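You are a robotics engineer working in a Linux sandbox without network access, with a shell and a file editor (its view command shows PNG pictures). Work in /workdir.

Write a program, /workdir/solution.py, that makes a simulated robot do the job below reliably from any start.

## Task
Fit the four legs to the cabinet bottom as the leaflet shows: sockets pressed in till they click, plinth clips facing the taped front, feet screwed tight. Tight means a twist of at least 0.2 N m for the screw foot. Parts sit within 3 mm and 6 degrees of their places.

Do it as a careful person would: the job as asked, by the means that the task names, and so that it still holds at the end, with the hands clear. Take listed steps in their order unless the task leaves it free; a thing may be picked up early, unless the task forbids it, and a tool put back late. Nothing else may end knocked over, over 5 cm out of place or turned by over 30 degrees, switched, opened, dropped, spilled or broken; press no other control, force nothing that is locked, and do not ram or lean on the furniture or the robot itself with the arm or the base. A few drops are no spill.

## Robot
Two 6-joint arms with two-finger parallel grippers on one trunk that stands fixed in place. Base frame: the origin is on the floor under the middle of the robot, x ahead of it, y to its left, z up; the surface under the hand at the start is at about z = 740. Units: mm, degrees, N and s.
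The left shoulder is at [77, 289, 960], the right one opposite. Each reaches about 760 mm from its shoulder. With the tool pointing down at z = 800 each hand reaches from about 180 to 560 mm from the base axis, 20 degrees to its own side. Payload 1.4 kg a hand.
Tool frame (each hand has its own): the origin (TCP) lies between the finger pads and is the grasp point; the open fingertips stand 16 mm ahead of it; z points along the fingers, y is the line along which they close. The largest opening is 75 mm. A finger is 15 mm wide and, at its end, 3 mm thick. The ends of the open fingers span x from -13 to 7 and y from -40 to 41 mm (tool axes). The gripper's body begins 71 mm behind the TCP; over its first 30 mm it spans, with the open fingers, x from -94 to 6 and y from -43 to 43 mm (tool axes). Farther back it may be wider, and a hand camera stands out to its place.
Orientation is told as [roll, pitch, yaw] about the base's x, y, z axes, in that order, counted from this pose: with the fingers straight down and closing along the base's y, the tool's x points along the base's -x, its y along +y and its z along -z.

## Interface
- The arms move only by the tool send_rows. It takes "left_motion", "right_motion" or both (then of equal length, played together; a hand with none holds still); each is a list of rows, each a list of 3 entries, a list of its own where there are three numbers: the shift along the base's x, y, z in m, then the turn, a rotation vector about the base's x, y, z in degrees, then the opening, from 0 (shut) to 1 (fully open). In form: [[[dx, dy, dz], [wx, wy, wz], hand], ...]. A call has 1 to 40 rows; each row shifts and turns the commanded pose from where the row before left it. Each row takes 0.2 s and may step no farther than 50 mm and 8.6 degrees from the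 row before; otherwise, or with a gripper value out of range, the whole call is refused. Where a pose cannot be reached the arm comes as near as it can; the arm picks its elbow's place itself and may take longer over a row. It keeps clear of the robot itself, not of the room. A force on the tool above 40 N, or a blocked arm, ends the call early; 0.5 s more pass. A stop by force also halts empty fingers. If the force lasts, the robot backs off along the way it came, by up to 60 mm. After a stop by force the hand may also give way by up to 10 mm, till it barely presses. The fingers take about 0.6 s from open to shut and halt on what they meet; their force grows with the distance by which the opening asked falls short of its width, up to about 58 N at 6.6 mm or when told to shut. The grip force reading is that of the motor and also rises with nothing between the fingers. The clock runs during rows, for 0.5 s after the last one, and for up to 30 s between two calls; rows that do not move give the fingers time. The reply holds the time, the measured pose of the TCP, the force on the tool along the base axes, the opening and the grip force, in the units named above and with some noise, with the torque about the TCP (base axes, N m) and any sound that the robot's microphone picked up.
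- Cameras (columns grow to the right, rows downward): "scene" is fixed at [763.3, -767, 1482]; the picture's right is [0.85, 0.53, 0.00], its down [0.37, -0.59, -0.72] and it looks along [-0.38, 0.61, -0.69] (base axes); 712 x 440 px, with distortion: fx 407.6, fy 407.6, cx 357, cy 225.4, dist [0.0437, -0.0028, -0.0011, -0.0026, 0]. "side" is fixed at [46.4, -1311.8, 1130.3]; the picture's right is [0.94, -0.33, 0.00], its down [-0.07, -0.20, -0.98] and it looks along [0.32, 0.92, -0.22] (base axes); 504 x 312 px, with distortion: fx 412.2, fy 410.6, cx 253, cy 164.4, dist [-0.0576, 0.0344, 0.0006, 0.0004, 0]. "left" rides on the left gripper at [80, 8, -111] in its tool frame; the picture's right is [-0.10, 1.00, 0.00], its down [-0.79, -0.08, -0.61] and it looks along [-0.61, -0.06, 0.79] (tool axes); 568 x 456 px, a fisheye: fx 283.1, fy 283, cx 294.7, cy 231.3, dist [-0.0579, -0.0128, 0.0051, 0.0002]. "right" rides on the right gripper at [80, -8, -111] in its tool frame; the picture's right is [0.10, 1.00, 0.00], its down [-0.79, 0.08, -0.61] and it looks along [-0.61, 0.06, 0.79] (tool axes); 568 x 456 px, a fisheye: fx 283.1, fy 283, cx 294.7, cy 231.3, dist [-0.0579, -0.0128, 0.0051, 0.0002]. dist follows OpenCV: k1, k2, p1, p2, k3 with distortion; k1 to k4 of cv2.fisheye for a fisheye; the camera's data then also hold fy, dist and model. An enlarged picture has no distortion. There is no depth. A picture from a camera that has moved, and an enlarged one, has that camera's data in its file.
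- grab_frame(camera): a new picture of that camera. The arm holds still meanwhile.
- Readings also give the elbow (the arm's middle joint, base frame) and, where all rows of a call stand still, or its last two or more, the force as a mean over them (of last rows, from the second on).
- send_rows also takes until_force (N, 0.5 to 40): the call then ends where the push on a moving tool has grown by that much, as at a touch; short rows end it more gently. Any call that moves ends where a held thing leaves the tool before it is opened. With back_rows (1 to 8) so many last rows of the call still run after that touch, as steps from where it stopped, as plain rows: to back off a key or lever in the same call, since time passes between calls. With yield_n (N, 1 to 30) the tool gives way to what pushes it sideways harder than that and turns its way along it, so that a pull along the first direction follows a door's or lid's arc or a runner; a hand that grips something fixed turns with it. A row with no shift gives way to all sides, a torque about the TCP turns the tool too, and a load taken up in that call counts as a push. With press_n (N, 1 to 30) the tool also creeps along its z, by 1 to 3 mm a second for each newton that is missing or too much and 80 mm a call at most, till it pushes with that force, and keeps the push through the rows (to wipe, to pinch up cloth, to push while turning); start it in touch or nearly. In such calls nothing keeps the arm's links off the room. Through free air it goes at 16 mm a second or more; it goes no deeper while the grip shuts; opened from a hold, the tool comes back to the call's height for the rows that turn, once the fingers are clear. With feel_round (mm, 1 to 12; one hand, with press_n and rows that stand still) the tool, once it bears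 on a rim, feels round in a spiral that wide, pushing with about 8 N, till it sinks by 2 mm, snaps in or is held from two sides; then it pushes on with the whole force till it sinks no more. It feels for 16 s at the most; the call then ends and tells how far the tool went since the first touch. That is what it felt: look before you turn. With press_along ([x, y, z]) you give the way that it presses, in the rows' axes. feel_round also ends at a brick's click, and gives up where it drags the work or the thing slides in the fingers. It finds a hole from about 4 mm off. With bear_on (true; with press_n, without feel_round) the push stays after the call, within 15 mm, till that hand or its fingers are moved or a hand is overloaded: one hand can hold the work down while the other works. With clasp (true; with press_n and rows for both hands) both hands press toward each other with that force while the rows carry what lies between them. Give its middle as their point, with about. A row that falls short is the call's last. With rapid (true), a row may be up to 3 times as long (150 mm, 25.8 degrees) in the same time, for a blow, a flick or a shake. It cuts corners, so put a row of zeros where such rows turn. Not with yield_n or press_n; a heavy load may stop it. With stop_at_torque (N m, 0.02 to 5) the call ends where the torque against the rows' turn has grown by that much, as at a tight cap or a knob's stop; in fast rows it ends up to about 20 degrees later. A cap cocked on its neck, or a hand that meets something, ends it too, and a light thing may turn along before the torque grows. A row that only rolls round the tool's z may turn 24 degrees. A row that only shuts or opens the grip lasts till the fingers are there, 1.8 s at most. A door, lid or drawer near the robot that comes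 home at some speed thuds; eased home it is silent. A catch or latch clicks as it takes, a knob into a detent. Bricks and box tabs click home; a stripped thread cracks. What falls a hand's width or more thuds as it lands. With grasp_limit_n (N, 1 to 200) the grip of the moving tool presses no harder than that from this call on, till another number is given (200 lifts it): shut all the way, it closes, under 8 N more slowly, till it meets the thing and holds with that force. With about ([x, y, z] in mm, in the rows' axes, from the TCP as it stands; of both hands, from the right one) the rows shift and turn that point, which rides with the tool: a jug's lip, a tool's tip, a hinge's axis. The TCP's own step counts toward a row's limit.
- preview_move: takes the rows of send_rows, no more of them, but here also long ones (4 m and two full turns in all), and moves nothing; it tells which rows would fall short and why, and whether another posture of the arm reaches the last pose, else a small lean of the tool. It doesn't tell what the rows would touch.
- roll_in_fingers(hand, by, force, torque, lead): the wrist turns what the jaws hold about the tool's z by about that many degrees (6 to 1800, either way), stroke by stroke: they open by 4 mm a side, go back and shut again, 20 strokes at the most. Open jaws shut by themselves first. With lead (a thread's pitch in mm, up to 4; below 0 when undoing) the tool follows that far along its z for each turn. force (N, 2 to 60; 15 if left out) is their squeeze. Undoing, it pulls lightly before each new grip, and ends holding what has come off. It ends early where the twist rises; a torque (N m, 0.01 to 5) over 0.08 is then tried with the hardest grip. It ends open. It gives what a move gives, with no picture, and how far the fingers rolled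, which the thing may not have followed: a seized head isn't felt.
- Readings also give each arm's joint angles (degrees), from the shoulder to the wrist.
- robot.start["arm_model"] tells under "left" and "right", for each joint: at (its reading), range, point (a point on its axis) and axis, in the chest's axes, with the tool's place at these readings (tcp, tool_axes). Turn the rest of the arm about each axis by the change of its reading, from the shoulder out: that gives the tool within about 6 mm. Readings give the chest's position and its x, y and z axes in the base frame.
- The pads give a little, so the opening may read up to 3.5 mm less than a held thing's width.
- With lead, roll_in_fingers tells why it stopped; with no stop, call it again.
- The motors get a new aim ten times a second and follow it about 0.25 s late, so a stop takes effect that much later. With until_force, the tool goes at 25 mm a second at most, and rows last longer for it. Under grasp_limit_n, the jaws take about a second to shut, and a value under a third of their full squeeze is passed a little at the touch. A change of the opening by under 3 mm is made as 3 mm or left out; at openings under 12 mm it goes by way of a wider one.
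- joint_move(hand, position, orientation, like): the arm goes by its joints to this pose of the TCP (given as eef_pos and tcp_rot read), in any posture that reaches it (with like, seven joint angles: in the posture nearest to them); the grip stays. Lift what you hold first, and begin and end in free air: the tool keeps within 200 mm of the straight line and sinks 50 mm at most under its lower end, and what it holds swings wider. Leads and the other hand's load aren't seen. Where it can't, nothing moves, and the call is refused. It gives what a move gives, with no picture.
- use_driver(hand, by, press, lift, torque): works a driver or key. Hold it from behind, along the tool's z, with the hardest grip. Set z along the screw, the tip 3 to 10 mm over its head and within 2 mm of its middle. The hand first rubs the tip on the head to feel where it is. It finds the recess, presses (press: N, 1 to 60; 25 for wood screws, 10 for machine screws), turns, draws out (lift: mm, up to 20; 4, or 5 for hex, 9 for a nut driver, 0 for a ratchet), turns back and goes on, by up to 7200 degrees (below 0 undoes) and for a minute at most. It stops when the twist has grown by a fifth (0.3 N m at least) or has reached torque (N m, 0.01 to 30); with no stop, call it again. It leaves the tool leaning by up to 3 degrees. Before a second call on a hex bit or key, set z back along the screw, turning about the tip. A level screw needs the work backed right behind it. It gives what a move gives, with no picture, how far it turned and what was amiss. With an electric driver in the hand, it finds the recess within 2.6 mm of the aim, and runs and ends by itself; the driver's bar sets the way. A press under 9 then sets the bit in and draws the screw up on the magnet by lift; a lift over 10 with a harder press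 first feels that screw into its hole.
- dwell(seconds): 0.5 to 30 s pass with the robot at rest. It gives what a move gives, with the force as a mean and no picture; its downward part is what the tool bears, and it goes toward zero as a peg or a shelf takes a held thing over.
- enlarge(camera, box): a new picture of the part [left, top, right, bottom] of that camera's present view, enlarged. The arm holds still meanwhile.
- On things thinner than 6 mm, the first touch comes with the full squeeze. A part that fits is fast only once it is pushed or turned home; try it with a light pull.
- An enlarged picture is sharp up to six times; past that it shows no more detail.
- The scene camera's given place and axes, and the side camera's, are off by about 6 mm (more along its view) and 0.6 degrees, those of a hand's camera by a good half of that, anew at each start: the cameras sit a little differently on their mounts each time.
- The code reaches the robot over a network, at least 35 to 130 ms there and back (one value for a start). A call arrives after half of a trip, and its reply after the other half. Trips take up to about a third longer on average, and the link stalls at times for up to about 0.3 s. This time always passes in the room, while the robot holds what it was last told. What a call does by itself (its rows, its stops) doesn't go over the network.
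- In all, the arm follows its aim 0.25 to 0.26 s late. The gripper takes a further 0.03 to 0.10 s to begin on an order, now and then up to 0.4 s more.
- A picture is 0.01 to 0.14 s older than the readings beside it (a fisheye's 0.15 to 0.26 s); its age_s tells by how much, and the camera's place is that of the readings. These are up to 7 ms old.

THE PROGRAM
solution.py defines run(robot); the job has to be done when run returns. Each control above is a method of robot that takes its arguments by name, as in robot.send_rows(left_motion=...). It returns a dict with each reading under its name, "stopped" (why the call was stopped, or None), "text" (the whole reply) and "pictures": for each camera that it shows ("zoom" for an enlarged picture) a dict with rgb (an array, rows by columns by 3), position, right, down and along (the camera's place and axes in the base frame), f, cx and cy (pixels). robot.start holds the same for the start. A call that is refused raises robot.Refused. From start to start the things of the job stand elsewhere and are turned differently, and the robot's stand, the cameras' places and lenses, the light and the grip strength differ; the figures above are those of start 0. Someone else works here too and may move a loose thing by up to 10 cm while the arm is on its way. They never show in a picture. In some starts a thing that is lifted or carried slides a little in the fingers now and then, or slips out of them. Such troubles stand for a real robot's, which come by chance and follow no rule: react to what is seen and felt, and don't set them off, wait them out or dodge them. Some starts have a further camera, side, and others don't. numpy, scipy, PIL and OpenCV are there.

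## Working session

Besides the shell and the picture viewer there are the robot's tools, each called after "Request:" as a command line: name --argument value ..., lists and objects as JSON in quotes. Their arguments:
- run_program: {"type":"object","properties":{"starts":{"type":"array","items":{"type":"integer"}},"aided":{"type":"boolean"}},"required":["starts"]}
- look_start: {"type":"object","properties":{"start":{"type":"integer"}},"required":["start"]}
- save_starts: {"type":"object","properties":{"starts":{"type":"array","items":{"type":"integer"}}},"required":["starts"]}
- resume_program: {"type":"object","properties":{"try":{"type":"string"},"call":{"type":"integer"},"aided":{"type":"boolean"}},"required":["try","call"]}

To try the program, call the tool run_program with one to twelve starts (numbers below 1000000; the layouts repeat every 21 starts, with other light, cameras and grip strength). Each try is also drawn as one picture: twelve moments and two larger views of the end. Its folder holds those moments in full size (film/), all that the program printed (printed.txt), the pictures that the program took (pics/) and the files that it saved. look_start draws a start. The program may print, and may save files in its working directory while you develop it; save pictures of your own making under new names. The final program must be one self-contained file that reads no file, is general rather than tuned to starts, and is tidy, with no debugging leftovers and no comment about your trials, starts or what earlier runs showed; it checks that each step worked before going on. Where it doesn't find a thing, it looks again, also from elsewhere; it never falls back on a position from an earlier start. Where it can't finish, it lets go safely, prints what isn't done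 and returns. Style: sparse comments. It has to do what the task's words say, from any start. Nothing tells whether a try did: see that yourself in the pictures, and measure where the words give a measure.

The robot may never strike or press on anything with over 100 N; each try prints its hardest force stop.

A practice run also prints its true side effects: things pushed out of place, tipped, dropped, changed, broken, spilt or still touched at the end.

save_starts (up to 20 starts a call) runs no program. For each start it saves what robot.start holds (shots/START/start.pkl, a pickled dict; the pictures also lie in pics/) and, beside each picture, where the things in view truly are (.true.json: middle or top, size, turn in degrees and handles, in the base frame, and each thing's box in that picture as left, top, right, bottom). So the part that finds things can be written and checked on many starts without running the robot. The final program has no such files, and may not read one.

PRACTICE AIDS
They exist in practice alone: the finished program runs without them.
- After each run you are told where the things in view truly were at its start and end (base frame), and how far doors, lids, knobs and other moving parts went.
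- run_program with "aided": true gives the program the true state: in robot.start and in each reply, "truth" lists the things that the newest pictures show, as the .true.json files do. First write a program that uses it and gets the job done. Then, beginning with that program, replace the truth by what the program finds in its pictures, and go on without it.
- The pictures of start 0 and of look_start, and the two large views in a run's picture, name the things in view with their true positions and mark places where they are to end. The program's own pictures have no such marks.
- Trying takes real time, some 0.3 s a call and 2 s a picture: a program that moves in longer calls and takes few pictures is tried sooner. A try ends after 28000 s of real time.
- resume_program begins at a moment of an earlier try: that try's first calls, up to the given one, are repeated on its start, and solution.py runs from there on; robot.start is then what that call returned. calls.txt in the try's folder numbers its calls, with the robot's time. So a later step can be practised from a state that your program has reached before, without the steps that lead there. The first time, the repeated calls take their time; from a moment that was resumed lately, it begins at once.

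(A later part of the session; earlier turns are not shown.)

```bash
cd /workdir && sed -n 1,380p src/g_job.py
```

```text
# ---------------------------------------------------------------- getting about and looking

# x, y toward the arm's own side, z, heading and tilt of the tool, for a panel at x = 480, y = 0
SIDE_VIEWS = [(430, 190, 930, 55, 15), (330, 320, 940, 0, 0), (420, 470, 930, -50, 15), (470, 400, 920, -15, 15),
              (480, 240, 920, 15, 15)]
MIDDLE_VIEWS = [(420, 190, 950, -55, 15), (320, 60, 950, -20, 0), (480, 90, 945, -30, 15)]
TALLEST = BOARD_Z + 100


class Scout:
    """Moves the arms through free air, and keeps what is known of the bench up to date."""

    def __init__(self, robot):
        self.link = Link(robot)
        self.arms = [Arm(self.link, name) for name in HANDS]
        self.bench = Bench()
        self.parked = set()
        self.leaflet_finder = None
        self.random = np.random.default_rng(0)

    def headroom(self, arm):
        """A function that tells how high the hand and its load are over everything, for a pose of the tool."""
        points = hand_points(max(arm.opening, arm.width()))
        if arm.load:
            points = np.r_[points, apply(arm.held(), arm.load.shape.corners[::3])]
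        relief = Relief(self.bench, self.bench.parts(), 15, floor=PANEL_Z + 10 if arm.load else TALLEST)
        return lambda M: min(relief.clearance(np.r_[apply(M, points), arm.motor_points(M)]),
                             14 + arm.body_gap(arm.joints_for(M)[0]))

    def travel(self, arm, M, wait=2):
        """Goes straight up, across and straight down to M, with the other arm out of the way."""
        for other in self.arms:
            if other is not arm:
                self.park(other)
        self.parked.discard(arm)
        self.route(arm, M).send(wait)

    def park(self, arm):
        if arm not in self.parked:
            self.route(arm, tool_pose((270, arm.side * 470, 980), arm.side * 35 * DEG, 6 * DEG)).send()
            self.parked.add(arm)

    def route(self, arm, M):
        step = offset(arm.pose_at(arm.aim), M)
        if norm(step[:2]) < 8 and norm(step[3:]) < 8 * DEG:
            return arm.glide(M, 20)
        headroom = self.headroom(arm)

        def climb(q):
            start, path = arm.pose_at(q), [q]
            while headroom(arm.pose_at(path[-1])) < 14 and len(path) < 12:
                path.append(arm.joints_for(arm.within_reach(raised(start, 16 * len(path))))[0])
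            return path

        up, down = climb(arm.aim), climb(arm.joints_for(arm.within_reach(M))[0])
        share = 0.5 - 0.5 * np.cos(np.linspace(0, np.pi, 25))[:, None]
        arch, across = 2 * np.sqrt(share * (1 - share)), []
        for lift in (0, 3, 6, 10, 16, 24):
            path = up[-1] + share * (down[-1] - up[-1]) - arch * lift * DEG * np.eye(6)[1]
            across.append((min(headroom(arm.pose_at(q)) - 12 * height for q, (height,) in zip(path, arch)), path))
            if across[-1][0] >= 12:
                break
        across = max(across, key=lambda option: option[0])[1]
        for path in (up, across, down[::-1]):
            if len(path) > 1:
                arm.sweep(path[1:])
        return arm

    def view_from(self, arm, M):
        """A whole picture from M, or from as near to it as is safe."""
        headroom = self.headroom(arm)
        for _ in range(30):
            if arm.joints_for(M)[1] > 5 and headroom(M) > 14:
                break
            M = frame(10 * unit((380, arm.side * 280, 980) - M[:3, 3])) @ M
        self.travel(arm, M, 3)
        return arm.look()

    def viewpoints(self, part):
        """(arm, pose of the tool) for close looks at a part: the best first, and each from another side."""
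        marks, others, options = apply(part.pose, part.shape.points[::8]), self.bench.parts(part), []
        for arm in self.arms:
            probe, headroom = self.link.whole[arm.name], self.headroom(arm)
            probe.riders = arm.riders()
            for heading, tilt, back in itertools.product(np.arange(0, 360, 20) * DEG, (0, 20, 40), (0, 50, 100)):
                M = tool_pose(apply(level(*part.pose[:2, 3], 915, heading), -back * EX), heading, tilt * DEG)
                probe.pose = M @ arm.camera
                if arm.joints_for(M)[1] > 8 and headroom(M) > 14:
                    seen = probe.project(marks)[1] & ~probe.hidden(marks, others)
                    options.append((seen.mean() ** 2 / norm(probe.pose[:3, 3] - part.middle()), arm, M))
        chosen = []
        for _, arm, M in sorted(options, key=lambda option: -option[0]):
            if all(norm(apply(M, EYE) - apply(other, EYE)) > 120 for _, other in chosen):
                chosen.append((arm, M))
        return chosen

    def overview(self, arm, scatter=0):
        x, y = self.bench.panel.pose[:2, 3] if self.bench.panel else (440, 0)
        p = np.array([max(x, 400), y + arm.side * 90, 990]) + self.random.uniform(-scatter, scatter, 3) * (1, 1, 0.3)
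        return self.view_from(arm, tool_pose(p, -arm.side * 30 * DEG, 15 * DEG))

    def calibrate(self, arm, scatter):
        """Learns the arm's errors by looking at the panel from many postures."""
        bench = self.bench
        arm.forget()
        view = self.overview(arm, scatter)
        view.balance(white_gain(view.raw[view.raw[..., 2] >= np.percentile(view.raw[..., 2], 92)]))
        pose = find_panel(view)
        if bench.panel is None:
            bench.panel = Body(PANEL, pose)
            self.leaflet_finder = LeafletFinder(bench.panel)
            bench.leaflet = self.leaflet_finder.nearest_pose()
        arm.find_fingers([view])
        view.pose = bench.panel.pose @ inv(pose) @ view.pose
        share, information = sight_panel(view, bench.panel, rough=True)
        if share < 0.7:
            raise Trouble('the panel does not show')
        top = apply(bench.panel.pose, np.stack(np.broadcast_arrays(np.arange(-80, 81, 20), np.c_[-100:101:20], 0), -1))
        uv, seen = view.project(top)
        seen[seen] = ~view.hidden(top[seen], ())
        arm.gain = white_gain(view.colours(uv, view.raw)[seen])
        arm.calibrate(view, information)
        first, headroom = [view], self.headroom(arm)
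        for q in panel_poses(arm, bench.panel, 11, lambda M: headroom(M) > 10):
            self.travel(arm, arm.pose_at(q), 3)
            view = arm.look()
            if len(first) < 4:
                first.append(view)
                if len(first) == 4:
                    arm.find_fingers(first)
            share, information = sight_panel(view, bench.panel)
            if share > 0.78:
                arm.calibrate(view, information)
                self.leaflet_finder.add(view)
        if len(arm.sights) < 8 or arm.misfit() > 1.5:
            raise Trouble('the views of the panel disagree')
        arm.find_stretch()

    def prepare(self):
        for attempt in range(4):
            self.bench = Bench()
            try:
                for arm in self.arms:
                    self.calibrate(arm, 25 * attempt)
                    self.survey(arm.side)
                self.bench.leaflet = self.leaflet_finder.pose()
                if not self.follow_panel(self.arms[0]):
                    return
                print('The panel was moved during the calibration.')
            except SETBACKS as trouble:
                print(f'Calibration: {trouble}.')
        raise Trouble('the arms could not be calibrated')

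    def follow_panel(self, arm):
        """Looks where the panel is, and moves what is on it along; tells whether it has gone far."""
        bench = self.bench
        for attempt, viewer in enumerate([arm, *self.arms, *self.arms]):
            view = self.overview(viewer, 20 * attempt)
            for rough in (False, True):
                seen = Body(PANEL, find_panel(view, bench.panel.pose[:2, 3], 140) if rough else bench.panel.pose)
                fit([view], [seen], {seen: slack(12, 1, 0.2, 5)}, (), 25 if rough else 12, 2.5)
                pose = level(*seen.pose[:2, 3], PANEL_Z, yaw_of(seen.pose))
                on_it = [Body(part.shape, pose @ inv(bench.panel.pose) @ part.pose) for part in bench.on_panel()]
                fit([view], [seen], {seen: slack(5, 1, 0.2, 2)}, on_it, 4)
                if rate([view], seen, on_it)[0] > 0.65:
                    return bench.move_panel(level(*seen.pose[:2, 3], PANEL_Z, yaw_of(seen.pose))) > 5
        raise Trouble('the panel does not show')

    def survey(self, side, scatter=0):
        """Looks for loose parts on the left (1), in the middle (0) or on the right (-1)."""
        bench, views = self.bench, []
        x0, y0 = bench.panel.pose[:2, 3]
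        for arm in self.arms:
            for x, y, z, heading, tilt in SIDE_VIEWS if side == arm.side else () if side else MIDDLE_VIEWS:
                dx, dy, turned = self.random.uniform(-scatter, scatter, 3)
                arm.opening = FULL_OPENING
                place = (x + 0.7 * (x0 - 480) + dx, y0 + arm.side * y + dy, z)
                views.append(self.view_from(arm, tool_pose(place, (arm.side * heading + turned / 3) * DEG, tilt * DEG)))
                self.leaflet_finder.add(views[-1])
        near, far = sorted((y0 + side * 120, side * 640) if side else (y0 - 240, y0 + 240))
        for part in [part for part in bench.loose if near + 40 < part.middle()[1] < far - 40]:
            share = best_fit(nearest_views(views, part.middle()), part.kind, [part.pose], bench.bodies(part), 4)[0]
            if share < 0.45:
                bench.loose.remove(part)
        wanted = {kind: bench.missing(kind) for kind in KINDS}
        bench.loose += find_parts(views, (180, near), (800, far), wanted, bench.parts(), [bench.panel])

    def search(self, kind, pose):
        """Surveys the table, from this pose outward, till no part of the kind is missing."""
        sides = sorted((0, 1, -1), key=lambda side: abs(pose[1, 3] - self.bench.panel.pose[1, 3] - 380 * side))
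        for scatter, side in itertools.product((15, 50, 80), sides):
            self.survey(side, scatter)
            if not self.bench.missing(kind):
                return

    def sight_loose(self, arm, part):
        """Corrects a loose part's pose from close by."""
        view, others = arm.look(part.corners(), 25), self.bench.bodies(part)
        trials = []
        for pose in look_alikes(part.kind, part.pose):
            trial = Part(part.kind, pose)
            fit([view], [trial], {trial: slack(6, 2, 3, 10)}, others, 8)
            trials.append((*rate([view], trial, others), trial.pose))
        share, _, part.pose = max(trials, key=lambda trial: trial[1])
        if share < 0.45:
            self.bench.loose.remove(part)
            raise Lost('it is not where it was', part.pose)

    def recognise(self, arm, part, leg, within=6):
        """Corrects the pose of a part on its leg; tells whether it shows there, or clearly within so many mm."""
        kind, others, trials = part.kind, self.bench.bodies(part), []
        view = arm.look(part.corners(), 30)
        for spin in (0, -12, 12) if kind is CLIP else (0,):
            seen = Part(kind, part.pose @ turn(EZ, spin * DEG))
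            fit([view], [seen], {seen: slack(2, 4, 1.5, 4)}, others, 7)
            trials.append((*rate([view], seen, others), seen))
        share, _, seen = max(trials, key=lambda trial: trial[1])
        if share < (0.65 if kind is FOOT else 0.55):
            share, seen = best_fit([view], kind, [seen.pose] + self.bench.mishaps(part, leg), others, 10)
        if share < 0.45 or norm(seen.pose[:2, 3] - part.pose[:2, 3]) > (within if share > 0.65 else 6):
            return False
        part.pose = seen.pose
        return True

    @staticmethod
    def sight_load(arm, view):
        """Corrects the load's pose in the hand; tells whether it has slid."""
        load, tool, before = arm.load, inv(arm.camera), arm.held()
        down, trials = frame(-7 * view.pose[2, :3]), []
        spins = [turn(EZ, spin * DEG) for spin in ((-20, 20) if load.kind is TUBE else ())]
        near = [load.pose, down @ load.pose, *(load.pose @ spin for spin in spins)]
        near += [tool @ turn(EY, angle * DEG) @ before for angle in (-12, 12)]
        far = [slide @ tool @ turn(EY, angle * DEG) @ before for angle in range(-45, 46, 10)
               for slide in (np.eye(4), down)]
        for poses in (near, far):
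            for load.pose in poses:
                lever, axes = load.pose[:3, 3] - tool[:3, 3], tool[:3, :3].T
                modes = [np.r_[axis * spread, 0, 0, 0] for axis, spread in zip(axes, (2, 0.7, 2))]
                modes += [np.r_[np.cross(axis, lever), axis] * spread * DEG for axis, spread in zip(axes, (1, 4, 1))]
                modes.append(np.r_[0, 0, 0, load.pose[:3, 2]] * (0 if load.kind is SOCKET else 4 * DEG))
                fit([view], [load], {load: np.linalg.inv(np.transpose(modes) @ modes)}, reach=4)
                shift, lean = np.linalg.norm((arm.held() - before)[:3, [3, 2]], axis=0)
                share, merit = rate([view], load)
                unmoved = np.exp(-(shift / 4) ** 2 - (lean / (3 * DEG)) ** 2)
                trials.append((merit * (1 + 0.35 * unmoved), share, load.pose))
            _, share, load.pose = max(trials, key=lambda trial: trial[0])
            if share > 0.6:
                break
        change = offset(before, arm.held())
        return norm(change[:3]) > 5 or norm(change[3:]) > 7 * DEG

    def sight_seat(self, arm, leg, seat):
        """Looks at the load and at what takes it; returns the seat as this arm finds it, or None."""
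        bench, kind = self.bench, arm.load.kind
        if kind is SOCKET:
            known, prior, view = bench.panel, slack(3, 1, 0.2, 0.7), arm.look()
        else:
            known = bench.fitted[SOCKET if kind is TUBE else TUBE, leg]
            prior = slack(3, 1, 0.3 if kind is TUBE else 1.0, 1.5)
            view = arm.look(np.r_[known.corners(), apply(arm.pose() @ arm.held(), arm.load.shape.corners)])
        if self.sight_load(arm, view):
            raise Trouble('it lies differently in the fingers')
        seen, others = Body(known.shape, known.pose), bench.parts(known)
        fit([view], [seen], {seen: prior}, others, 6)
        change = seen.pose @ inv(known.pose)
        entry = seat[:3, 3] + EZ * ENTRY[kind]
        shift = apply(change, entry) - entry
        if rate([view], seen, others)[0] > 0.35 and norm(shift) < 7:
            return nudge(seat, np.r_[shift, 0, 0, yaw_of(change) if kind in (SOCKET, TUBE) else 0])
        return None


# ---------------------------------------------------------------- the job

LOOK_HEIGHT = 20.0
# Heights over the seat: the one to go for, and the one that shows that the part has gone in so far.
STAGES = {SOCKET: [(3, 7.2)], TUBE: [(11, 18)], CLIP: [(60, 67), (42, 49)], FOOT: [(10, 17)]}
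PITCH = 4.0 / (2 * np.pi)
THREAD_LENGTH = 16.0
TIGHT_TWIST = 0.5


class Job(Scout):
    def __init__(self, robot):
        super().__init__(robot)
        self.origin = None
        self.failed = []
        self.stalls = self.presses = 0

    def legs(self, kind):
        """The legs that take this kind, the far ones first."""
        return sorted(LEGS[:kind.count], key=lambda leg: -apply(self.bench.panel.pose, (*leg, 0))[0])

    def work(self):
        self.prepare()
        for kind in KINDS:
            if self.bench.missing(kind):
                self.search(kind, self.bench.whereabouts(kind))
            for leg in self.legs(kind):
                self.install(kind, leg)
        self.follow_panel(self.arm)
        for leg in self.legs(CLIP):
            self.square(leg)

    def install(self, kind, leg):
        """Goes on step by step, whatever happens on the way, till the part is seen to be home."""
        self.failed, self.stalls, self.presses, lost, searches = [], 0, 0, None, 0
        for _ in range(60):
            try:
                if self.arm.opening == 0 and not self.arm.load:
                    self.release()
                if lost is not None:
                    searches += 1
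                    self.bench.fitted.pop((kind, leg), None)
                    self.search(kind, lost)
                    if self.bench.missing(kind):
                        self.suspect(kind, leg, lost)
                    lost = None
                if self.advance(kind, leg):
                    return
            except SETBACKS as trouble:
                print(f'{kind.name} at {leg}: {trouble}.')
                lost = getattr(trouble, 'pose', lost)
                if searches > 5:
                    break
        raise Trouble(f'the {kind.name} at {leg} could not be fitted')

    def suspect(self, kind, leg, pose):
        """A part that was lost close to its leg is taken to be on it; tells whether that is so here."""
        part = Part(kind, pose)
        near = self.bench.miss(part, leg)[0] < 40
        if near:
            self.bench.fitted[kind, leg] = Part(kind, self.bench.seat_of(part, leg))
        return near

    def advance(self, kind, leg):
        """Takes the step that is due; tells whether the part is home."""
        bench, part = self.bench, self.bench.fitted.get((kind, leg))
        if self.arm.load:
            try:
                self.deliver(leg)
            except Lost as slip:
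                if not self.suspect(kind, leg, slip.pose):
                    raise
        elif part is None:
            self.fetch(kind, leg)
        elif self.inspect(part, leg):
            return True
        elif kind is FOOT and self.has_entered(part, leg):
            self.tighten(part, leg)
        else:
            bench.loose.append(bench.fitted.pop((kind, leg)))
        return False

    def reluctance(self, tool):
        """The extra cost of a pose of the tool that is like failed ones."""
        alike = sum(norm(M[:3, 3] - tool[:3, 3]) < 25 and norm(M[:3, :3] - tool[:3, :3]) < 0.4 for M in self.failed)
        return 4 * alike ** 2

    def choose(self, parts, leg):
        """The best (part, arm, grasp); loose neighbours are ignored if need be."""
        here = self.arm.pose()

        def extra(arm, tool):
            return self.reluctance(tool) + (min(0.5, norm(here[:3, :3] - tool[:3, :3])) if arm is self.arm else 1)

        for unsteady, crowded in ((False, False), (True, False), (True, True)):
            planner = Planner(self.arms, self.bench, parts[0].kind, [part.pose for part in parts if unsteady])
            ways = [(cost + extra(arm, part.pose @ grasp.pose), part, arm, grasp) for part in parts for cost, arm, grasp
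                    in planner.ways(part, leg, self.bench.fitted.values() if crowded else self.bench.parts(part))]
            if ways:
                return min(ways, key=lambda way: way[0])[1:]
        self.bench.loose.remove(parts[0])
        raise Lost('none can be reached', parts[0].pose)

    def hover(self, part, grasp):
        """The tool's pose over a grasp, with the fingertips clear of the part."""
        tips = apply(part.pose, grasp.points[:len(FINGER_POINTS)])[:, 2].min()
```

```bash
cd /workdir && sed -n 381,710p src/g_job.py; cat src/trace.py
```

```text
        return self.arm.within_reach(raised(part.pose @ grasp.pose, max(HOVER, part.corners()[:, 2].max() + 14 - tips)))

    def fetch(self, kind, leg):
        parts = [part for part in self.bench.loose if part.kind is kind]
        if not parts:
            raise Lost('none is in sight', self.bench.whereabouts(kind))
        part, arm, grasp = self.choose([part for part in self.bench.on_panel() if part in parts] or parts, leg)
        for _ in range(4):
            self.arm, arm.opening = arm, grasp.opening
            self.travel(arm, self.hover(part, grasp))
            self.sight_loose(arm, part)
            part, arm, grasp = self.choose([part], leg)
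            step = offset(self.arm.pose(), part.pose @ grasp.pose)
            if arm is self.arm and norm(step[:2]) < 30 and norm(step[3:]) < 20 * DEG:
                break
        self.arm = arm
        self.take(part, grasp)
        self.bench.loose.remove(part)
        self.origin = arm.pose(), part.corners()[:, 2].min()
        if not (self.has_entered(part, leg) and self.push_home(leg, self.bench.seat_of(part, leg))):
            arm.glide(raised(part.pose @ grasp.pose, 30), 10).send()

    def reach_for(self, part, grasp):
        """Brings the open fingers down beside the part; tells whether they got there."""
        arm, M, above = self.arm, part.pose @ grasp.pose, self.hover(part, grasp)
        arm.grasp, arm.opening = grasp, grasp.opening
        if norm(offset(arm.pose(), above) * (1, 1, 0, 100, 100, 100)) > 6:
            self.travel(arm, above, 1)
        arm.settle(above, within=1.5, tries=2)
        arm.glide(raised(M, 30), 10).glide(raised(M, 10), 10).glide(M, 5).send(free=False)
        if 4 < norm(offset(arm.pose(), M)[:3]) < 12:
            arm.settle(M, within=2.5, tries=2)
        return norm(offset(arm.pose(), M)[:3]) < 6

    def squeeze(self):
        arm = self.arm
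        arm.grip(0).send(0, False)
        return -4.5 < arm.width() - arm.grasp.width < 1.5

    def take(self, part, grasp):
        arm = self.arm
        if not (self.reach_for(part, grasp) and self.squeeze()):
            self.failed.append(part.pose @ grasp.pose)
            self.release()
            raise Trouble('the grasp missed')
        held = inv(grasp.pose)
        held[::2, 3] = (inv(arm.pose()) @ part.pose)[::2, 3]
        arm.load = Part(part.kind, inv(arm.camera) @ held)
        self.link.heard = ''

    def release(self):
        arm = self.arm
        arm.load = None
        arm.relax().queue([], 1).grip(arm.grasp.opening).glide(raised(arm.pose(), HOVER + 5)).send(2)

    def deliver(self, leg):
        arm, kind = self.arm, self.arm.load.kind
        planner = Planner(self.arms, self.bench, kind, [self.origin[0] @ arm.held()])
        goal = planner.destination(arm, arm.grasp.moved(inv(arm.held())), leg)
        if goal is None or self.stalls > 6:
            self.put_back()
            raise Trouble('it has to be taken anew')
        pose, final, steady = goal
        self.travel(arm, arm.carrying(raised(pose, LOOK_HEIGHT + (ENTRY[kind] if final else 5))))
        if final:
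            self.insert(leg, pose)
        elif self.sight_load(arm, arm.look(apply(arm.pose() @ arm.held(), arm.load.shape.corners))):
            raise Trouble('it lies differently in the fingers')
        else:
            self.set_down(pose, steady)

    def set_down(self, pose, steady=True):
        arm, kind = self.arm, self.arm.load.kind
        arm.glide(arm.carrying(raised(pose, 7))).send()
        arm.settle(arm.carrying(raised(pose, 7)), arm.held()[:3, 3], within=2, tries=2)
        arm.glide(arm.carrying(raised(pose, -3)), 3).send(free=False)
        if steady:
            self.bench.loose.append(Part(kind, pose))
        self.release()
        if not steady:
            raise Lost('it was left to settle', pose)

    def put_back(self):
        """Sets the load down where it was taken."""
        arm, (tool, ground) = self.arm, self.origin
        pose = tool @ arm.held()
        pose = raised(pose, ground - apply(pose, arm.load.shape.corners)[:, 2].min())
        self.failed.append(tool)
        self.stalls = 0
        self.travel(arm, arm.carrying(raised(pose, 30)))
        self.set_down(pose)

    def height(self, seat):
        return (self.arm.pose() @ self.arm.held())[2, 3] - seat[2, 3]

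    def insert(self, leg, seat):
        """Lines the load up by eye and fits it; each stall shifts the next try a little."""
        arm, kind, stalls = self.arm, self.arm.load.kind, self.stalls
        found = self.sight_seat(arm, leg, seat)
        if found is None and stalls % 2 == 0:
            self.stalls += not self.follow_panel(arm)
            raise Trouble('the seat does not show where it was')
        aside = 1.2 * np.sqrt(max(0, stalls - 1)) * np.array([np.cos(2.4 * stalls), np.sin(2.4 * stalls)])
        spin = (0, 0, 12, -12, 24, -24, 0)[stalls] * DEG if kind is TUBE else 0
        seat = nudge(seat if found is None else found, np.r_[aside, 0, 0, 0, spin])
        above = arm.carrying(raised(seat, ENTRY[kind] + 4))
        arm.glide(above, 6).send()
        arm.settle(above, arm.held()[:3, 3])
        if not (all(self.sink(seat, goal, limit) for goal, limit in STAGES[kind]) and self.push_home(leg, seat)):
            self.stalls += 1
            arm.relax().glide(arm.carrying(raised(seat, ENTRY[kind] + LOOK_HEIGHT)), 8).send(2)
            raise Trouble('it does not go in')

    def sink(self, seat, goal, limit):
        """Lowers the load toward one height; if it stays over the other, pushes, and then stirs it about."""
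        arm = self.arm
        tip, push = arm.held()[:3, 3], 5
        if arm.load.kind is SOCKET:
            # Under a push the arm bends more than its motors tell, the more so the farther it reaches.
            push, limit = 9, limit + 1 - 3 * (norm((seat[:3, 3] - arm.chain.base)[:2]) / 650) ** 2
        arm.glide(arm.carrying(raised(seat, goal)), 3).send(free=False)
        if self.height(seat) > limit:
            arm.bear((0, 0, -push), tip).send(free=False)
        if self.height(seat) > limit:
            for i in range(30):
                size, angle = 2 + i / 9, i * 36 * DEG
                arm.bear((size * np.cos(angle), size * np.sin(angle), -5), tip, 0.55 * np.sin(angle * 2 / 3), 1)
            arm.bear((0, 0, -push), tip).send(free=False)
        return self.height(seat) <= limit

    def push_home(self, leg, seat):
        """Takes a part that has entered to its seat and lets go; tells whether it had entered."""
        arm, kind = self.arm, self.arm.load.kind
        tip, part = arm.held()[:3, 3], Part(kind, seat)
        part.pose = self.bench.seat_of(part, leg)
        if kind is SOCKET:
            clicked = self.press_in()
            if not clicked and self.height(seat) > 8:
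                return False
            # One that was home already can't click again.
            self.presses += 1
            part.home = clicked or self.presses > 2
            self.failed.append(arm.pose())
        elif kind is FOOT:
            # Only a chamfer guides it till the thread takes, so the push comes before the turn.
            part.pose = raised(part.pose, self.height(seat))
            arm.bear((0, 0, -8), tip).send(free=False)
            start = arm.pose() @ arm.held()
            path = [arm.carrying(start @ turn(EZ, -FIRST_TWIST * i / 7)) for i in range(1, 8)]
            self.wind(path, tip, 8).send(free=False)
        else:
            arm.glide(arm.carrying(raised(seat, -2)), 6).send(free=False)
            arm.bear((0, 0, -8 if kind is TUBE else -4), tip).send(free=False)
            part.home = self.height(seat) < 2.5
        self.bench.fitted[kind, leg] = part
        arm.grasp = arm.grasp.moved(inv(arm.held()))
        self.release()
        return True

    def press_in(self):
        """Presses a socket harder and harder, easing off in between; tells whether it has clicked home."""
        arm, tip = self.arm, self.arm.held()[:3, 3]
        for push in PRESSES:
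            arm.bear((0, 0, -push), tip, rows=4).queue([], 3).bear((0, 0, -3), tip).send(2, False)
            if 'snap' in self.link.heard or 'click' in self.link.heard:
                return True
        return False

    def wind(self, poses, point, push, twist=0.0):
        """Queues these poses of the tool, with a downward push and a clockwise twist at this point of it."""
        arm = self.arm
        path = [arm.chain.solve(arm.reading_for(M))[0] for M in poses]
        return arm.follow(path, (0, 0, -push), point, -twist)

    def sight_fitted(self, part, leg):
        """Corrects the pose of a part that should be on its leg, looking from elsewhere if need be."""
        if not self.recognise(self.arm, part, leg):
            self.follow_panel(self.arm)
            for arm, M in self.viewpoints(part)[:3]:
                self.travel(arm, M, 3)
                if self.recognise(arm, part, leg, 25):
                    return
            raise Lost('it is not on its leg', part.pose)

    def has_entered(self, part, leg):
        return (self.bench.miss(part, leg) < (7, STAGES[part.kind][-1][1] + 2, 9, 15)).all()

    def inspect(self, part, leg):
        """Tells whether a part is seen to be home, as it was felt to be."""
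        self.sight_fitted(part, leg)
        limits = (6, 5 if part.kind is FOOT else 3.5, 4.5, 3.5 if part.kind is CLIP else 30)
        part.home &= (abs(self.bench.miss(part, leg)) < limits).all()
        if part.home:
            part.pose = self.bench.seat_of(part, leg)
        return part.home

    def tighten(self, part, leg):
        """Screws a foot down stroke by stroke, slowly near the end, till it is tight."""
        seat = self.bench.seat_of(part, leg)
        self.arm, grasp, first, last = Planner(self.arms, self.bench, FOOT).stroke(seat, self.arm)
        arm, tip = self.arm, inv(grasp.pose)[:3, 3]
        arm.grasp, arm.opening = grasp, grasp.opening
        part.pose = frame(part.pose[:3, 3], seat[:3, :3]) @ turn(EZ, first)
        self.travel(arm, self.hover(part, grasp))
        self.sight_fitted(part, leg)
        if not self.has_entered(part, leg):
            return
        x, y, z = part.pose[:3, 3]
        yaw, left = first, min(z - seat[2, 3], THREAD_LENGTH) / PITCH

        def at(angle, to_go):
            return frame((x, y, seat[2, 3] + PITCH * max(0, to_go)), seat[:3, :3]) @ turn(EZ, angle) @ grasp.pose

        def turned(meant):
            return meant / 2 + wrap(yaw - meant / 2 - yaw_of(inv(seat) @ arm.pose() @ inv(grasp.pose)))

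        part.pose = at(yaw, left) @ inv(grasp.pose)
        there, creeping, strained = self.reach_for(part, grasp), 0, 0
        for _ in range(160):
            if not there or arm.opening and not self.squeeze() or left < -3 * np.pi:
                self.release()
                raise Trouble('the foot does not turn with the fingers')
            yaw -= turned(0)
            if creeping:
                # Each step starts from the twist that the last one met, so that it grows gently.
                twist = np.clip(arm.twist(), 0, TIGHT_TWIST)
                step = (1.5 if twist > 0.25 else 3) * DEG
                self.wind([at(yaw - step, left)], tip, FOOT_PUSH / 2, twist).send(2, False)
                gone = turned(0)
                strained += arm.twist() > 0.7 * TIGHT_TWIST
                part.home = arm.twist() > TIGHT_TWIST + 0.05 * max(0, gone / DEG) or strained > 30
                creeping = 3 if arm.twist() > 0.15 else creeping - 1
            else:
                # A stop on torque comes late, so the strokes near the end are short.
                near = left < 210 * DEG
                span, pace = min(yaw - last, 15 * DEG if near else left - 190 * DEG), (5 if near else 8) * DEG
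                self.wind([at(yaw - step, left - step) for step in np.r_[pace / 2:span:pace, span]], tip, 3)
                stopped = arm.send(free=False, stop_at_torque=0.3)
                gone, creeping = turned(span), 3 * (stopped or near and arm.twist() > 0.15)
            yaw, left = yaw - gone, left - gone
            part.pose = at(yaw, left) @ inv(grasp.pose)
            if part.home:
                self.wind([at(yaw, left)] * 4, tip, FOOT_PUSH)
                break
            if yaw < last + 2 * DEG:
                back = np.linspace(yaw, first, int((first - yaw) / (8.2 * DEG)) + 2)[1:]
                arm.relax().grip(grasp.width + 12)
                self.wind([at(angle, left) for angle in back], tip, 0).queue([], 2)
                yaw = first
        self.release()

    def square(self, leg):
        """Screwing a foot on can shake the clip under it round; this makes sure that it faces the front."""
        clip, self.failed = self.bench.fitted[CLIP, leg], []
        for attempt in range(8):
            clip.home = False
            try:
                for self.arm, M in self.viewpoints(clip)[:1]:
                    self.arm.opening = FULL_OPENING
                    self.travel(self.arm, M, 3)
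                self.sight_fitted(clip, leg)
                clip.home = self.bench.miss(clip, leg)[3] < (3 if attempt < 3 else 4.5)
                if clip.home:
                    return
                self.push_round(clip, leg)
            except SETBACKS as trouble:
                print(f'clip at {leg}: {trouble}.')

    def push_round(self, clip, leg):
        """Turns a clip toward the front with the shut fingertips, step by step and by eye."""
        seat = self.bench.seat_of(clip, leg)
        side = np.sign(yaw_of(inv(seat) @ clip.pose))

        def error():
            return side * yaw_of(inv(seat) @ clip.pose)

        def at(angle):
            return frame((*middle, seat[2, 3]), seat[:3, :3]) @ turn(EZ, side * angle)

        middle = clip.pose[:2, 3]
        clip.pose = at(error())
        options = Planner(self.arms, self.bench, CLIP).pushes(clip, leg, side)
        if not options:
            raise Trouble('no room to turn it')
        _, arm, push, start = min(options, key=lambda option: option[0] + self.reluctance(clip.pose @ option[2].pose))
        self.failed.append(clip.pose @ push.pose)
        self.arm, arm.grasp, arm.opening = arm, push, 0
        self.travel(arm, clip.pose @ start.pose)
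        arm.settle(clip.pose @ start.pose, within=1.5, tries=2)
        self.recognise(arm, clip, leg)
        middle, first = clip.pose[:2, 3], error()
        angle = first + PUSH_GAP
        try:
            arm.glide(at(angle) @ push.pose, 4).send(free=False)
            while error() > 1.2 * DEG and angle > -PUSH_GAP:
                angle -= error()
                arm.glide(at(angle) @ push.pose, 2).send(2, False)
                clip.pose = at(min(error(), angle))
                self.recognise(arm, clip, leg)
        finally:
            arm.glide(at(angle + PUSH_GAP) @ push.pose, 4).glide(at(first) @ start.pose, 6)
            arm.glide(raised(at(first) @ start.pose, 115)).send()

    def clear_away(self):
        for _ in range(4):
            try:
                if self.arm.load:
                    self.put_back()
                elif self.arm.opening == 0:
                    self.release()
                for arm in self.arms:
                    self.park(arm)
                return
            except SETBACKS as trouble:
                print(f'Clearing away: {trouble}.')

    def report(self):
        done = [key for key, part in self.bench.fitted.items() if part.home]
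        undone = [f'{kind.name} at {leg}' for kind in KINDS for leg in LEGS[:kind.count] if (kind, leg) not in done]
        print('Not done: ' + ', '.join(undone) if undone else 'All four legs are fitted.')


def run(robot):
    job = Job(robot)
    for stage in (job.work, job.clear_away):
        try:
            stage()
        except Exception as trouble:
            print(f'Giving up: {trouble}.')
    job.report()

import sys, pickle, time, os, traceback, builtins
np.set_printoptions(precision=1, suppress=True, linewidth=200)
T = dict(calls=0, t=0.0, share=0.0, view=None, job=None, truth={}, log=[], t0=time.time(), n=0, stop=None)
OUT = globals().get('OUT', '.')
_f = open(OUT + '/dev.txt', 'w')
def say(*a): builtins.print('%4d %4.0f' % (T['calls'], T['t']), *a, file=_f, flush=True)
def print(*a):
    say('>>>', *a)
    if not str(a[0]).split(' ')[1:2] == ['at']: builtins.print(*a)
def show(d): return np.round(np.r_[d[:3], d[3:] / DEG], 1)
def where(M): return '(%.1f %.1f %.1f y%.1f l%.1f)' % (*M[:3, 3], yaw_of(M) / DEG, lean_of(M) / DEG)
def hand(arm, M): return '%s(%.0f %.0f %.0f h%.0f t%.0f r%.0f room%.0f)' % (arm.name[0], *M[:3, 3], np.arctan2(-M[0, 1], M[1, 1]) / DEG, np.arctan2(-M[2, 0], -M[2, 2]) / DEG, np.arcsin(M[2, 1]) / DEG, arm.joints_for(M)[1])
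def forces(arm): r = arm.link.reply; return 'F%s T%.2f w%.1f' % (np.array(r[arm.name + '_ft_force']), r[arm.name + '_ft_torque'][2], arm.width())
def snap(tag, bodies, others=(), view=None):
    view = view or T['view']; scale = 1.4 if view.model == 'fisheye' else 1
    im = cv2.resize((255 * (view.raw[:, :, ::-1] / 255.) ** 0.7).astype(np.uint8), None, fx=scale, fy=scale, interpolation=cv2.INTER_CUBIC)
    for b in bodies:
        e = Edges(view, b, [o for o in list(bodies) + list(others) if o not in view.riders], 1)
        for u, o in zip(e.uv, e.outer) if e.count else ():
            x, y = np.rint((u + .5) * scale - .5).astype(int); im[max(y, 0):y + 2, max(x, 0):x + 2] = (0, 255, 0) if o else (255, 0, 255)
    cv2.putText(im, '%d %s' % (T['calls'], tag), (5, 20), 0, .7, (0, 0, 255), 2)
    cv2.imwrite(OUT + '/s%04d_%s.jpg' % (T['calls'], tag), im, [cv2.IMWRITE_JPEG_QUALITY, 85])
def truly(p):
    near = [t for t in T['truth'] if p.kind.name in t['name']]
    if not near: return ''
    t = min(near, key=lambda t: norm(np.array(t['centre']) - p.middle()))
    return 'TRUE d%s y%s t%s' % (np.array(t['centre']) - p.middle(), t['yaw'], t['tilt'])
def hook(owner, name, before=None, after=None):
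    raw = owner.__dict__[name]; static = isinstance(raw, staticmethod); f = raw.__func__ if static else raw
    def g(*a, **k):
        s = before(*a, **k) if before else None; r = None
        try:
            r = f(*a, **k); return r
        finally:
            try:
                if after: after(s, r, *a, **k)
            except Exception: say('TRACE', name, traceback.format_exc(limit=-1))
    setattr(owner, name, staticmethod(g) if static else g)
def _called(s, r, self, name, **k):
    T['calls'] += 1; r = r or {}; T['t'] = r.get('t', T['t'])
    if r.get('truth'): T['truth'] = r['truth'] if isinstance(r['truth'], list) else r['truth'].get('things', [])
    if r.get('stopped') or r.get('heard'): say('   !', r.get('stopped') and r['stopped'][:90], r.get('heard') or '')
    T['log'].append((T['calls'], name, k, {a: b for a, b in r.items() if a not in ('pictures', 'text')}))
def _calling(self, name, **k):
    if T.get('since') and T['t'] - T['since'] > T.get('patience', 450): T['since'] = None; print('OUT OF PATIENCE'); raise Enough
hook(Link, 'call', _calling, _called)
def _looked(s, r, self, *a):
    if r is None: return
    T['view'] = r
    if T['job'].bench.loose or T['job'].bench.fitted:
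        with open(OUT + '/views.pkl', 'ab') as f: pickle.dump(dict(call=T['calls'], arm=self.name, pose=r.pose, gain=self.gain, camera=self.camera, width=self.width(), load=self.load and (self.load.kind.name, self.load.pose), bench=benchdata(T['job'].bench), png=cv2.imencode('.png', r.raw)[1], cam=(r.focal, r.centre, r.model, r.dist)), f)
hook(Arm, 'look', None, _looked)
_rate, _fit = rate, fit
def rate(views, body, others=()):
    r = _rate(views, body, others); T['share'], T['rated'] = r[0], body; return r
def share(b, others=()): return '%.2f' % _rate([T['view']], b, others)[0]
def benchdata(B): return dict(panel=B.panel.pose, leaflet=B.leaflet, loose=[(p.kind.name, p.pose) for p in B.loose], fitted=[(k.name, l, p.pose, p.home) for (k, l), p in B.fitted.items()])
def keep(job):
    pickle.dump(dict(bench=benchdata(job.bench), start={k: v for k, v in T['start'].items()}, parked=[a.name for a in job.parked], arm=job.arm.name,
        arms={a.name: {k: getattr(a, k) for k in ('errors', 'gain', 'camera', 'sights', 'q', 'aim', 'command', 'heading', 'play', 'opening')} for a in job.arms}), open(OUT + '/state%04d.pkl' % T['calls'], 'wb'))
    pickle.dump(T['log'], open(OUT + '/log.pkl', 'wb'))
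class Enough(BaseException): pass
def _install(self, kind, leg):
    say('==', kind.name, leg, 'real %.0f' % (time.time() - T['t0'])); keep(self); T['n'] += 1; T['since'] = T['t']
    if T['stop'] and T['stop'](kind, leg): raise Enough
hook(Job, 'install', _install)
hook(Scout, 'calibrate', None, lambda s, r, self, arm, sc: say('calibrated', arm.name, len(arm.sights), arm.sights and '%.2f' % arm.misfit(), self.bench.panel and where(self.bench.panel.pose)))
hook(Scout, 'survey', None, lambda s, r, self, *a: say('survey', a, ' '.join('%s(%.0f %.0f l%.0f)' % (p.kind.name[0], *p.middle()[:2], lean_of(p.pose) / DEG) for p in self.bench.loose)))
hook(Scout, 'follow_panel', lambda self, arm: self.bench.panel.pose, lambda s, r, self, arm: (say('panel', show(offset(s, self.bench.panel.pose)), '%.2f' % T['share']), snap('panel', self.bench.bodies())))
hook(Job, 'choose', lambda *a: time.process_time(), lambda s, r, self, *a: r and say(' choose', where(r[0].pose), hand(r[1], r[0].pose @ r[2].pose), 'w%.0f' % r[2].width, 'cpu %.1f' % (time.process_time() - s)))
hook(Scout, 'sight_loose', lambda self, arm, p: p.pose, lambda s, r, self, arm, p: (say(' loose', show(offset(s, p.pose)), share(p, self.bench.bodies(p)), truly(p)), snap('loose', [p], self.bench.bodies(p))))
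hook(Job, 'reach_for', None, lambda s, r, self, p, g: say(' reach', r, show(offset(p.pose @ g.pose, self.arm.pose()))))
hook(Job, 'squeeze', None, lambda s, r, self: say(' squeeze', r, forces(self.arm)))
hook(Scout, 'sight_load', lambda arm, v: arm.held(), lambda s, r, arm, v: (say(' load', r, show(offset(s, arm.held())), share(arm.load), truly(Part(arm.load.kind, arm.pose() @ arm.held()))), snap('load', [arm.load])))
hook(Scout, 'sight_seat', None, lambda s, r, self, arm, leg, seat: T['rated'] is not arm.load and (say(' seat', r is not None and show(offset(seat, r)), '%.2f' % T['share'], show(offset(self.bench.panel.pose if arm.load.kind is SOCKET else self.bench.fitted[SOCKET if arm.load.kind is TUBE else TUBE, leg].pose, T['rated'].pose))), snap('load', [arm.load, T['rated']], [b for b in self.bench.parts() if norm(b.pose[:3, 3] - T['rated'].pose[:3, 3]) > 8])))
hook(Planner, 'destination', lambda *a: time.process_time(), lambda s, r, self, arm, g, leg: say(' dest', r and (r[1], r[2], where(r[0]), hand(arm, r[0] @ g.pose)), 'cpu %.1f' % (time.process_time() - s)))
hook(Planner, 'stroke', None, lambda s, r, self, seat, a: r and say(' stroke', hand(r[0], seat @ turn(EZ, r[2]) @ r[1].pose), 'span %.0f' % ((r[2] - r[3]) / DEG)))
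def _rel(job, seat): return show(offset(seat, job.arm.pose() @ job.arm.held()))
hook(Job, 'sink', lambda self, seat, *a: (T['calls'], _rel(self, seat)), lambda s, r, self, seat, *a: say(' sink', r, s[1], '->', self.arm.load and _rel(self, seat), 'calls', T['calls'] - s[0], forces(self.arm)))
hook(Job, 'press_in', None, lambda s, r, self: say(' press', r, self.arm.load and where(inv(self.bench.panel.pose) @ self.arm.pose() @ self.arm.held()), forces(self.arm)))
def _release(self):
    a = self.arm; say(' release', a.load and where(inv(self.bench.panel.pose) @ a.pose() @ a.held()), forces(a))
hook(Job, 'release', _release)
hook(Scout, 'recognise', None, lambda s, r, self, arm, p, leg, *a: (say(' fitted', r, show(offset(self.bench.seat_of(p, leg), p.pose)), share(p, self.bench.bodies(p)), truly(p)), snap('fitted', [p], self.bench.bodies(p))))
def _square(self, leg):
    say('== square', leg, 'real %.0f' % (time.time() - T['t0'])); keep(self); T['since'] = T['t']
hook(Job, 'square', _square)
hook(Job, 'push_round', None, lambda s, r, self, p, leg: say(' pushed', hand(self.arm, p.pose @ self.arm.grasp.pose), 'cost %.1f' % self.arm.grasp.cost, self.arm.grasp.pose[:3, 3]))
def _tighten(self, *a): T['turning'] = True
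hook(Job, 'tighten', _tighten, lambda s, r, self, p, leg: (T.pop('turning'), say(' tight', p.home, '%.1f' % (p.pose[2, 3] - PANEL_Z - 82))))
hook(Arm, 'send', lambda self, *a, **k: (self.pose(), len(self.rows)), lambda s, r, self, *a, **k: T.get('turning') and self.opening == 0 and s[1] != 2 and say('   turn', s[1], show(offset(s[0], self.pose()))[[2, 5]], forces(self)))
def restore(robot, path):
    D = pickle.load(open(path, 'rb')); K = {k.name: k for k in KINDS}; B = D['bench']
    class F: start = D['start']
    job = Job(F); job.link.robot, job.link.reply = robot, robot.start; T['start'] = D['start']; T['calls'] = int(path[-8:-4])
    for a in job.arms:
        for k, v in D['arms'][a.name].items(): k == 'lag' or setattr(a, k, v)
        if len(a.sights): a.find_stretch()
        if a.name in D['parked']: job.parked.add(a)
        if a.name == D['arm']: job.arm = a
    job.bench.panel, job.bench.leaflet, job.bench.loose = Body(PANEL, B['panel']), B['leaflet'], [Part(K[k], M) for k, M in B['loose']]
    for k, l, M, home in B['fitted']: p = job.bench.fitted[K[k], l] = Part(K[k], M); p.home = home
    job.leaflet_finder = LeafletFinder(job.bench.panel); job.prepare = lambda: None
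    done = {key for key, p in job.bench.fitted.items() if p.home}; legs = job.legs; job.legs = lambda kind: [l for l in legs(kind) if (kind, l) not in done or T.get('final')]
    _fp = job.follow_panel
    def fp(arm):
        T['final'] = sys._getframe(1).f_code.co_name == 'work' or T.get('final'); return _fp(arm)
    job.follow_panel = fp
    return job
def traced(robot, state=None, stop=None):
    T['start'] = robot.start; T['stop'] = stop
    job = T['job'] = restore(robot, state) if state else Job(robot)
    for stage in (job.work, job.clear_away):
        try: stage()
        except (Trouble, np.linalg.LinAlgError) as trouble: print(f'Giving up: {trouble}.')
        except Enough: pass
        except Exception: print(traceback.format_exc(limit=-4))
    job.report(); keep(job); say('END real %.0f' % (time.time() - T['t0']))
```

```bash
cd /workdir && cat /tmp/w2.py /tmp/w3.py /tmp/cov.py /tmp/b1.py; ls runs | tail -40
```

```text
__name__='x'; exec(open('/tmp/b1.py').read())
for d in sorted(glob.glob('runs/%s_start*'%sys.argv[1])):
    log=pickle.load(open(d+'/log.pkl','rb')); states=sorted(glob.glob(d+'/state*.pkl')); cur=None; out=[]
    for c,n,k,r in log:
        if n!='send_rows' or 'left_eef_pos' not in r: continue
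        st=([s for s in states if int(s[-8:-4])<=c] or states[:1])[-1]
        if st!=cur:
            cur=st; job=load(st); B=job.bench; R1=Relief(B,B.parts()); L=B.leaflet; B.leaflet=None; R2=Relief(B,B.parts())
        a=job.arms['right_motion' in k]; job.link.reply=r; P=a.motor_points(a.pose())
        out.append((c,R1.clearance(P),R2.clearance(P)))
    o=np.array(out); print(d[5:],'all %.0f@%d'%(o[:,1].min(),o[o[:,1].argmin(),0]),'parts %.0f@%d'%(o[:,2].min(),o[o[:,2].argmin(),0]),'n<12:',(o[:,1]<12).sum())
__name__='x'; exec(open('/tmp/b1.py').read())
for d,c0 in [x.split('@') for x in sys.argv[1:]]:
    d='runs/'+d; c0=int(c0)
    log=pickle.load(open(d+'/log.pkl','rb')); states=sorted(glob.glob(d+'/state*.pkl'))
    c,n,k,r=[l for l in log if l[0]==c0][0]
    job=load(([s for s in states if int(s[-8:-4])<=c] or states[:1])[-1]); B=job.bench; R=Relief(B,B.parts())
    a=job.arms['right_motion' in k]; job.link.reply=r; M=a.pose(); P=a.motor_points(M); g=P[:,2]-R.heights[R.cells(P)]; i=g.argmin()
    w=apply(M,a.chain.wrist); z=M[:3,2]; ax=unit(np.cross(z,np.cross(EZ,w-a.chain.base)))
    near=min(B.parts(),key=lambda p:norm(p.middle()-P[i])); Q=apply(near.pose,near.shape.points)-w; s=Q@ax; rad=np.linalg.norm(Q-s[:,None]*ax,axis=1)
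    print(d[5:],c,a.name,M[:3,3],r[a.name+'_joint angles'],'pt',i,P[i],'%.0f'%g[i],near.kind.name,near.middle(),'min radius for s<=90,100,110:',[round(rad[s<e].min(initial=999)) for e in (80,90,100,110)])
import os; os.environ['OMP_NUM_THREADS']=os.environ['OPENBLAS_NUM_THREADS']='1'
__name__='x'; exec(open('/tmp/b1.py').read()); cv2.setNumThreads(1)
import re
kind=KN[sys.argv[1]]; rng=np.random.default_rng(0); tot={}
for d in sys.argv[2:]:
    d='runs/026_start'+d
    marks=re.findall(r'^ *(\d+) +\d+ == %s \((-?\d+), (-?\d+)\)'%kind.name,open(d+'/dev.txt').read(),re.M)
    c,x,y=marks[-1]; leg=(int(x),int(y)); job=load(d+'/state%04d.pkl'%int(c)); B=job.bench
    B.loose=[p for p in B.loose if p.kind is not kind]; line=[]
    for ri,rest in enumerate(kind.rests):
        planners=[Planner(job.arms,B,kind),Planner(job.arms,B,kind,[rest])]; n=ok=0; bad=[]
        while n<30:
            p=rng.uniform((-125,-140),(125,140)); part=Part(kind,B.panel.pose@level(*p,0,rng.uniform(0,7))@rest)
            if any(o.kind.hull.distance(apply(inv(o.pose)@part.pose,kind.filling)).min()<1 for o in B.parts()): continue
            n+=1; good=any(P.ways(part,leg,B.parts()) for P in planners); ok+=good
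            if not good: bad.append(tuple(np.rint(p).astype(int).tolist()))
        line.append(ok); tot[ri]=tot.get(ri,0)+ok
        if os.environ.get('V') and 0<len(bad)<30: print('   ',ri,bad)
    print(d,leg,line,flush=True)
print(kind.name,{k:round(v/30/len(sys.argv[2:]),2) for k,v in tot.items()})
exec(open('/workdir/tools/dev.py').read())
OUT='/tmp'
def load(path):
    D=pickle.load(open(path,'rb')); K={k.name:k for k in KINDS}; B=D['bench']
    class F: start=D['start']
    job=Job(F)
    for a in job.arms:
        for k,v in D['arms'][a.name].items(): setattr(a,k,v)
        a.find_stretch()
    job.bench.panel,job.bench.leaflet,job.bench.loose=Body(PANEL,B['panel']),B['leaflet'],[Part(K[k],M) for k,M in B['loose']]
    for k,l,M,h in B['fitted']: p=job.bench.fitted[K[k],l]=Part(K[k],M); p.home=h
    return job
if __name__=='__main__':
    job=load('runs/026_start67/state0555.pkl'); B=job.bench
    print(B.panel.pose, B.loose)
    part=Part(FOOT,level(345,-22,758)@FOOT.rests[2]); B.loose.append(part); leg=(-92,-104)
    P=Planner(job.arms,B,FOOT); rest,by=P.onward(leg)
    up=P.stations[:,2,2]
    for n,m in (('up',up>.99),('lying',abs(up)<.9),('inverted',up<-.99)): print(n,m.sum(),(rest[m]<NEVER).sum(),rest[m].min(), np.unique(apply(inv(B.panel.pose),P.stations[m&(rest<NEVER)][:,:3,3])[:,:2].round(-1),axis=0)[:12].tolist())
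    copies=spun(FOOT,part.pose,P.grasps); relief=Relief(B,B.parts(part),ground=(*part.middle()[:2],758))
    for arm in job.arms:
        c=grasp_costs(arm,part.pose[None],[g for _,g in copies],relief)[0]
        ok=sorted({i for x,(i,g) in zip(c,copies) if x<NEVER})
        print(arm.name,[(round(np.arctan2(-P.grasps[i].pose[2,0],-P.grasps[i].pose[2,2])/DEG),P.grasps[i].width,int(min(by[arm][i],999))) for i in ok])
        print([(round(np.arctan2(-g.pose[2,0],-g.pose[2,2])/DEG),int(g.width),int(min(by[arm][i],999))) for i,g in enumerate(P.grasps)])
022_start21
022_start22
022_start23
022_start26
022_start29
022_start30
022_start31
022_start32
022_start33
022_start35
022_start37
022_start40
023_start35
024_start35
025_start45
025_start46
025_start47
025_start48
025_start49
025_start51
025_start52
025_start55
025_start56
025_start57
025_start59
025_start60
026_start42
026_start43
026_start44
026_start50
026_start53
026_start54
026_start58
026_start61
026_start66
026_start67
026_start77
026_start80
027_start67
028_start55
```

```bash
cd /workdir && sed -i 's/^MOTOR_POINTS = .*/MOTOR_POINTS = np.vstack([circle(37, out, 14) for out in (50, 68, 86, 103)])/' src/d_arm.py && grep -n MOTOR_POINTS src/*.py && cat tools/dev.py | head -20 && python3 /tmp/w3.py 025_start55@462 026_start42@191 026_start61@202 026_start54@522 025_start49@553 025_start57@512 025_start59@551 && timeout 500 python3 /tmp/w2.py 026
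```

```text
src/d_arm.py:16:MOTOR_POINTS = np.vstack([circle(37, out, 14) for out in (50, 68, 86, 103)])
src/d_arm.py:189:        return wrist[..., None, :] + MOTOR_POINTS @ np.stack([z, np.cross(axis, z), axis], -2)
import sys,glob,json,pickle,time
sys.path.insert(0,'/workdir/tools')
from mont import mont
for _f in sorted(glob.glob('/workdir/src/[a-z]_*.py')): exec(compile(open(_f).read(),_f,'exec'))
np.set_printoptions(precision=2,suppress=True,linewidth=200)
def loadpic(f):
    p=json.load(open(f[:-4]+'.json')); p['rgb']=cv2.imread(f)[:,:,::-1].copy(); return p
def overlay(view,bodies,others=(),scale=1,gamma=0.7,crop=None):
    im=(255*(view.raw[:,:,::-1]/255.)**gamma).astype(np.uint8)
    im=cv2.resize(im,None,fx=scale,fy=scale,interpolation=cv2.INTER_CUBIC); alluv=[]
    for b in bodies:
        e=Edges(view,b,[o for o in list(bodies)+list(others) if o not in view.riders],1)
        if e.count:
            alluv.append(e.uv)
            for u,o in zip(e.uv,e.outer):
                x,y=np.rint((u+.5)*scale-.5).astype(int); im[max(y,0):y+2,max(x,0):x+2]=(0,255,0) if o else (255,0,255)
    if crop and alluv:
        u=np.vstack(alluv)*scale; c=(u.min(0)+u.max(0))/2; r=max((u.max(0)-u.min(0)).max()*.6,30)
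        im=cv2.warpAffine(im,np.array([[crop/2/r,0,crop/2-c[0]*crop/2/r],[0,crop/2/r,crop/2-c[1]*crop/2/r]]),(crop,crop),flags=cv2.INTER_LINEAR)
    return im
025_start55 462 left [528.24 -31.22 798.97] [19.8, 70.7, 0.0, 51.0, 48.6, 47.2, 103.0] pt 17 [624.55 104.32 880.85] -3 foot [653.92 117.69 862.  ] min radius for s<=90,100,110: [35, 34, 34, 34]
026_start42 191 left [412.16  36.94 774.7 ] [24.2, 62.9, 0.0, 66.7, 59.4, 62.2, 74.6] pt 29 [560.68  99.94 846.3 ] -12 tube [555.94 110.39 810.  ] min radius for s<=90,100,110: [27, 25, 25, 25]
026_start61 202 left [348.43  -2.17 775.85] [29.5, 54.9, 0.0, 85.4, 50.5, 57.8, 75.8] pt 31 [519.02  80.1  845.61] -12 tube [514.63 100.18 810.  ] min radius for s<=90,100,110: [33, 33, 33, 33]
026_start54 522 right [ 382.55 -140.49  801.52] [52.2, 40.8, 0.0, 110.8, 38.2, 129.0, -77.5] pt 42 [364.63  17.07 869.27] -15 foot [387.74   7.43 862.  ] min radius for s<=90,100,110: [999, 31, 26, 23]
025_start49 553 right [409.56 -62.52 801.84] [53.2, 57.5, 0.0, 76.9, 59.1, 129.1, -70.9] pt 55 [407.93 106.08 862.64] -21 foot [431.54  81.53 862.  ] min radius for s<=90,100,110: [42, 39, 38, 38]
025_start57 512 right [377.88 -54.65 803.23] [54.3, 48.9, 0.0, 93.1, 46.5, 128.5, -76.8] pt 54 [368.4  114.48 879.33] -5 foot [391.35  89.32 862.  ] min radius for s<=90,100,110: [45, 42, 41, 41]
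025_start59 551 left [404.65  76.92 800.39] [52.7, 53.7, 0.0, 83.9, 54.1, 129.3, -73.8] pt 43 [403.85 -90.51 862.5 ] -22 foot [428.42 -68.61 862.  ] min radius for s<=90,100,110: [43, 39, 38, 38]
026_start42 all -12@191 parts -12@191 n<12: 4
026_start43 all 99@97 parts 99@97 n<12: 0
026_start44 all 107@231 parts 107@231 n<12: 0
026_start50 all 93@589 parts 93@589 n<12: 0
026_start53 all 29@508 parts 29@508 n<12: 0
026_start54 all -15@522 parts -15@522 n<12: 5
026_start58 all 114@262 parts 114@262 n<12: 0
026_start61 all -12@202 parts -12@202 n<12: 2
026_start66 all 66@580 parts 66@580 n<12: 0
026_start67 all 112@192 parts 112@192 n<12: 0
026_start77 all 64@228 parts 64@228 n<12: 0
026_start80 all 110@275 parts 110@275 n<12: 0
```

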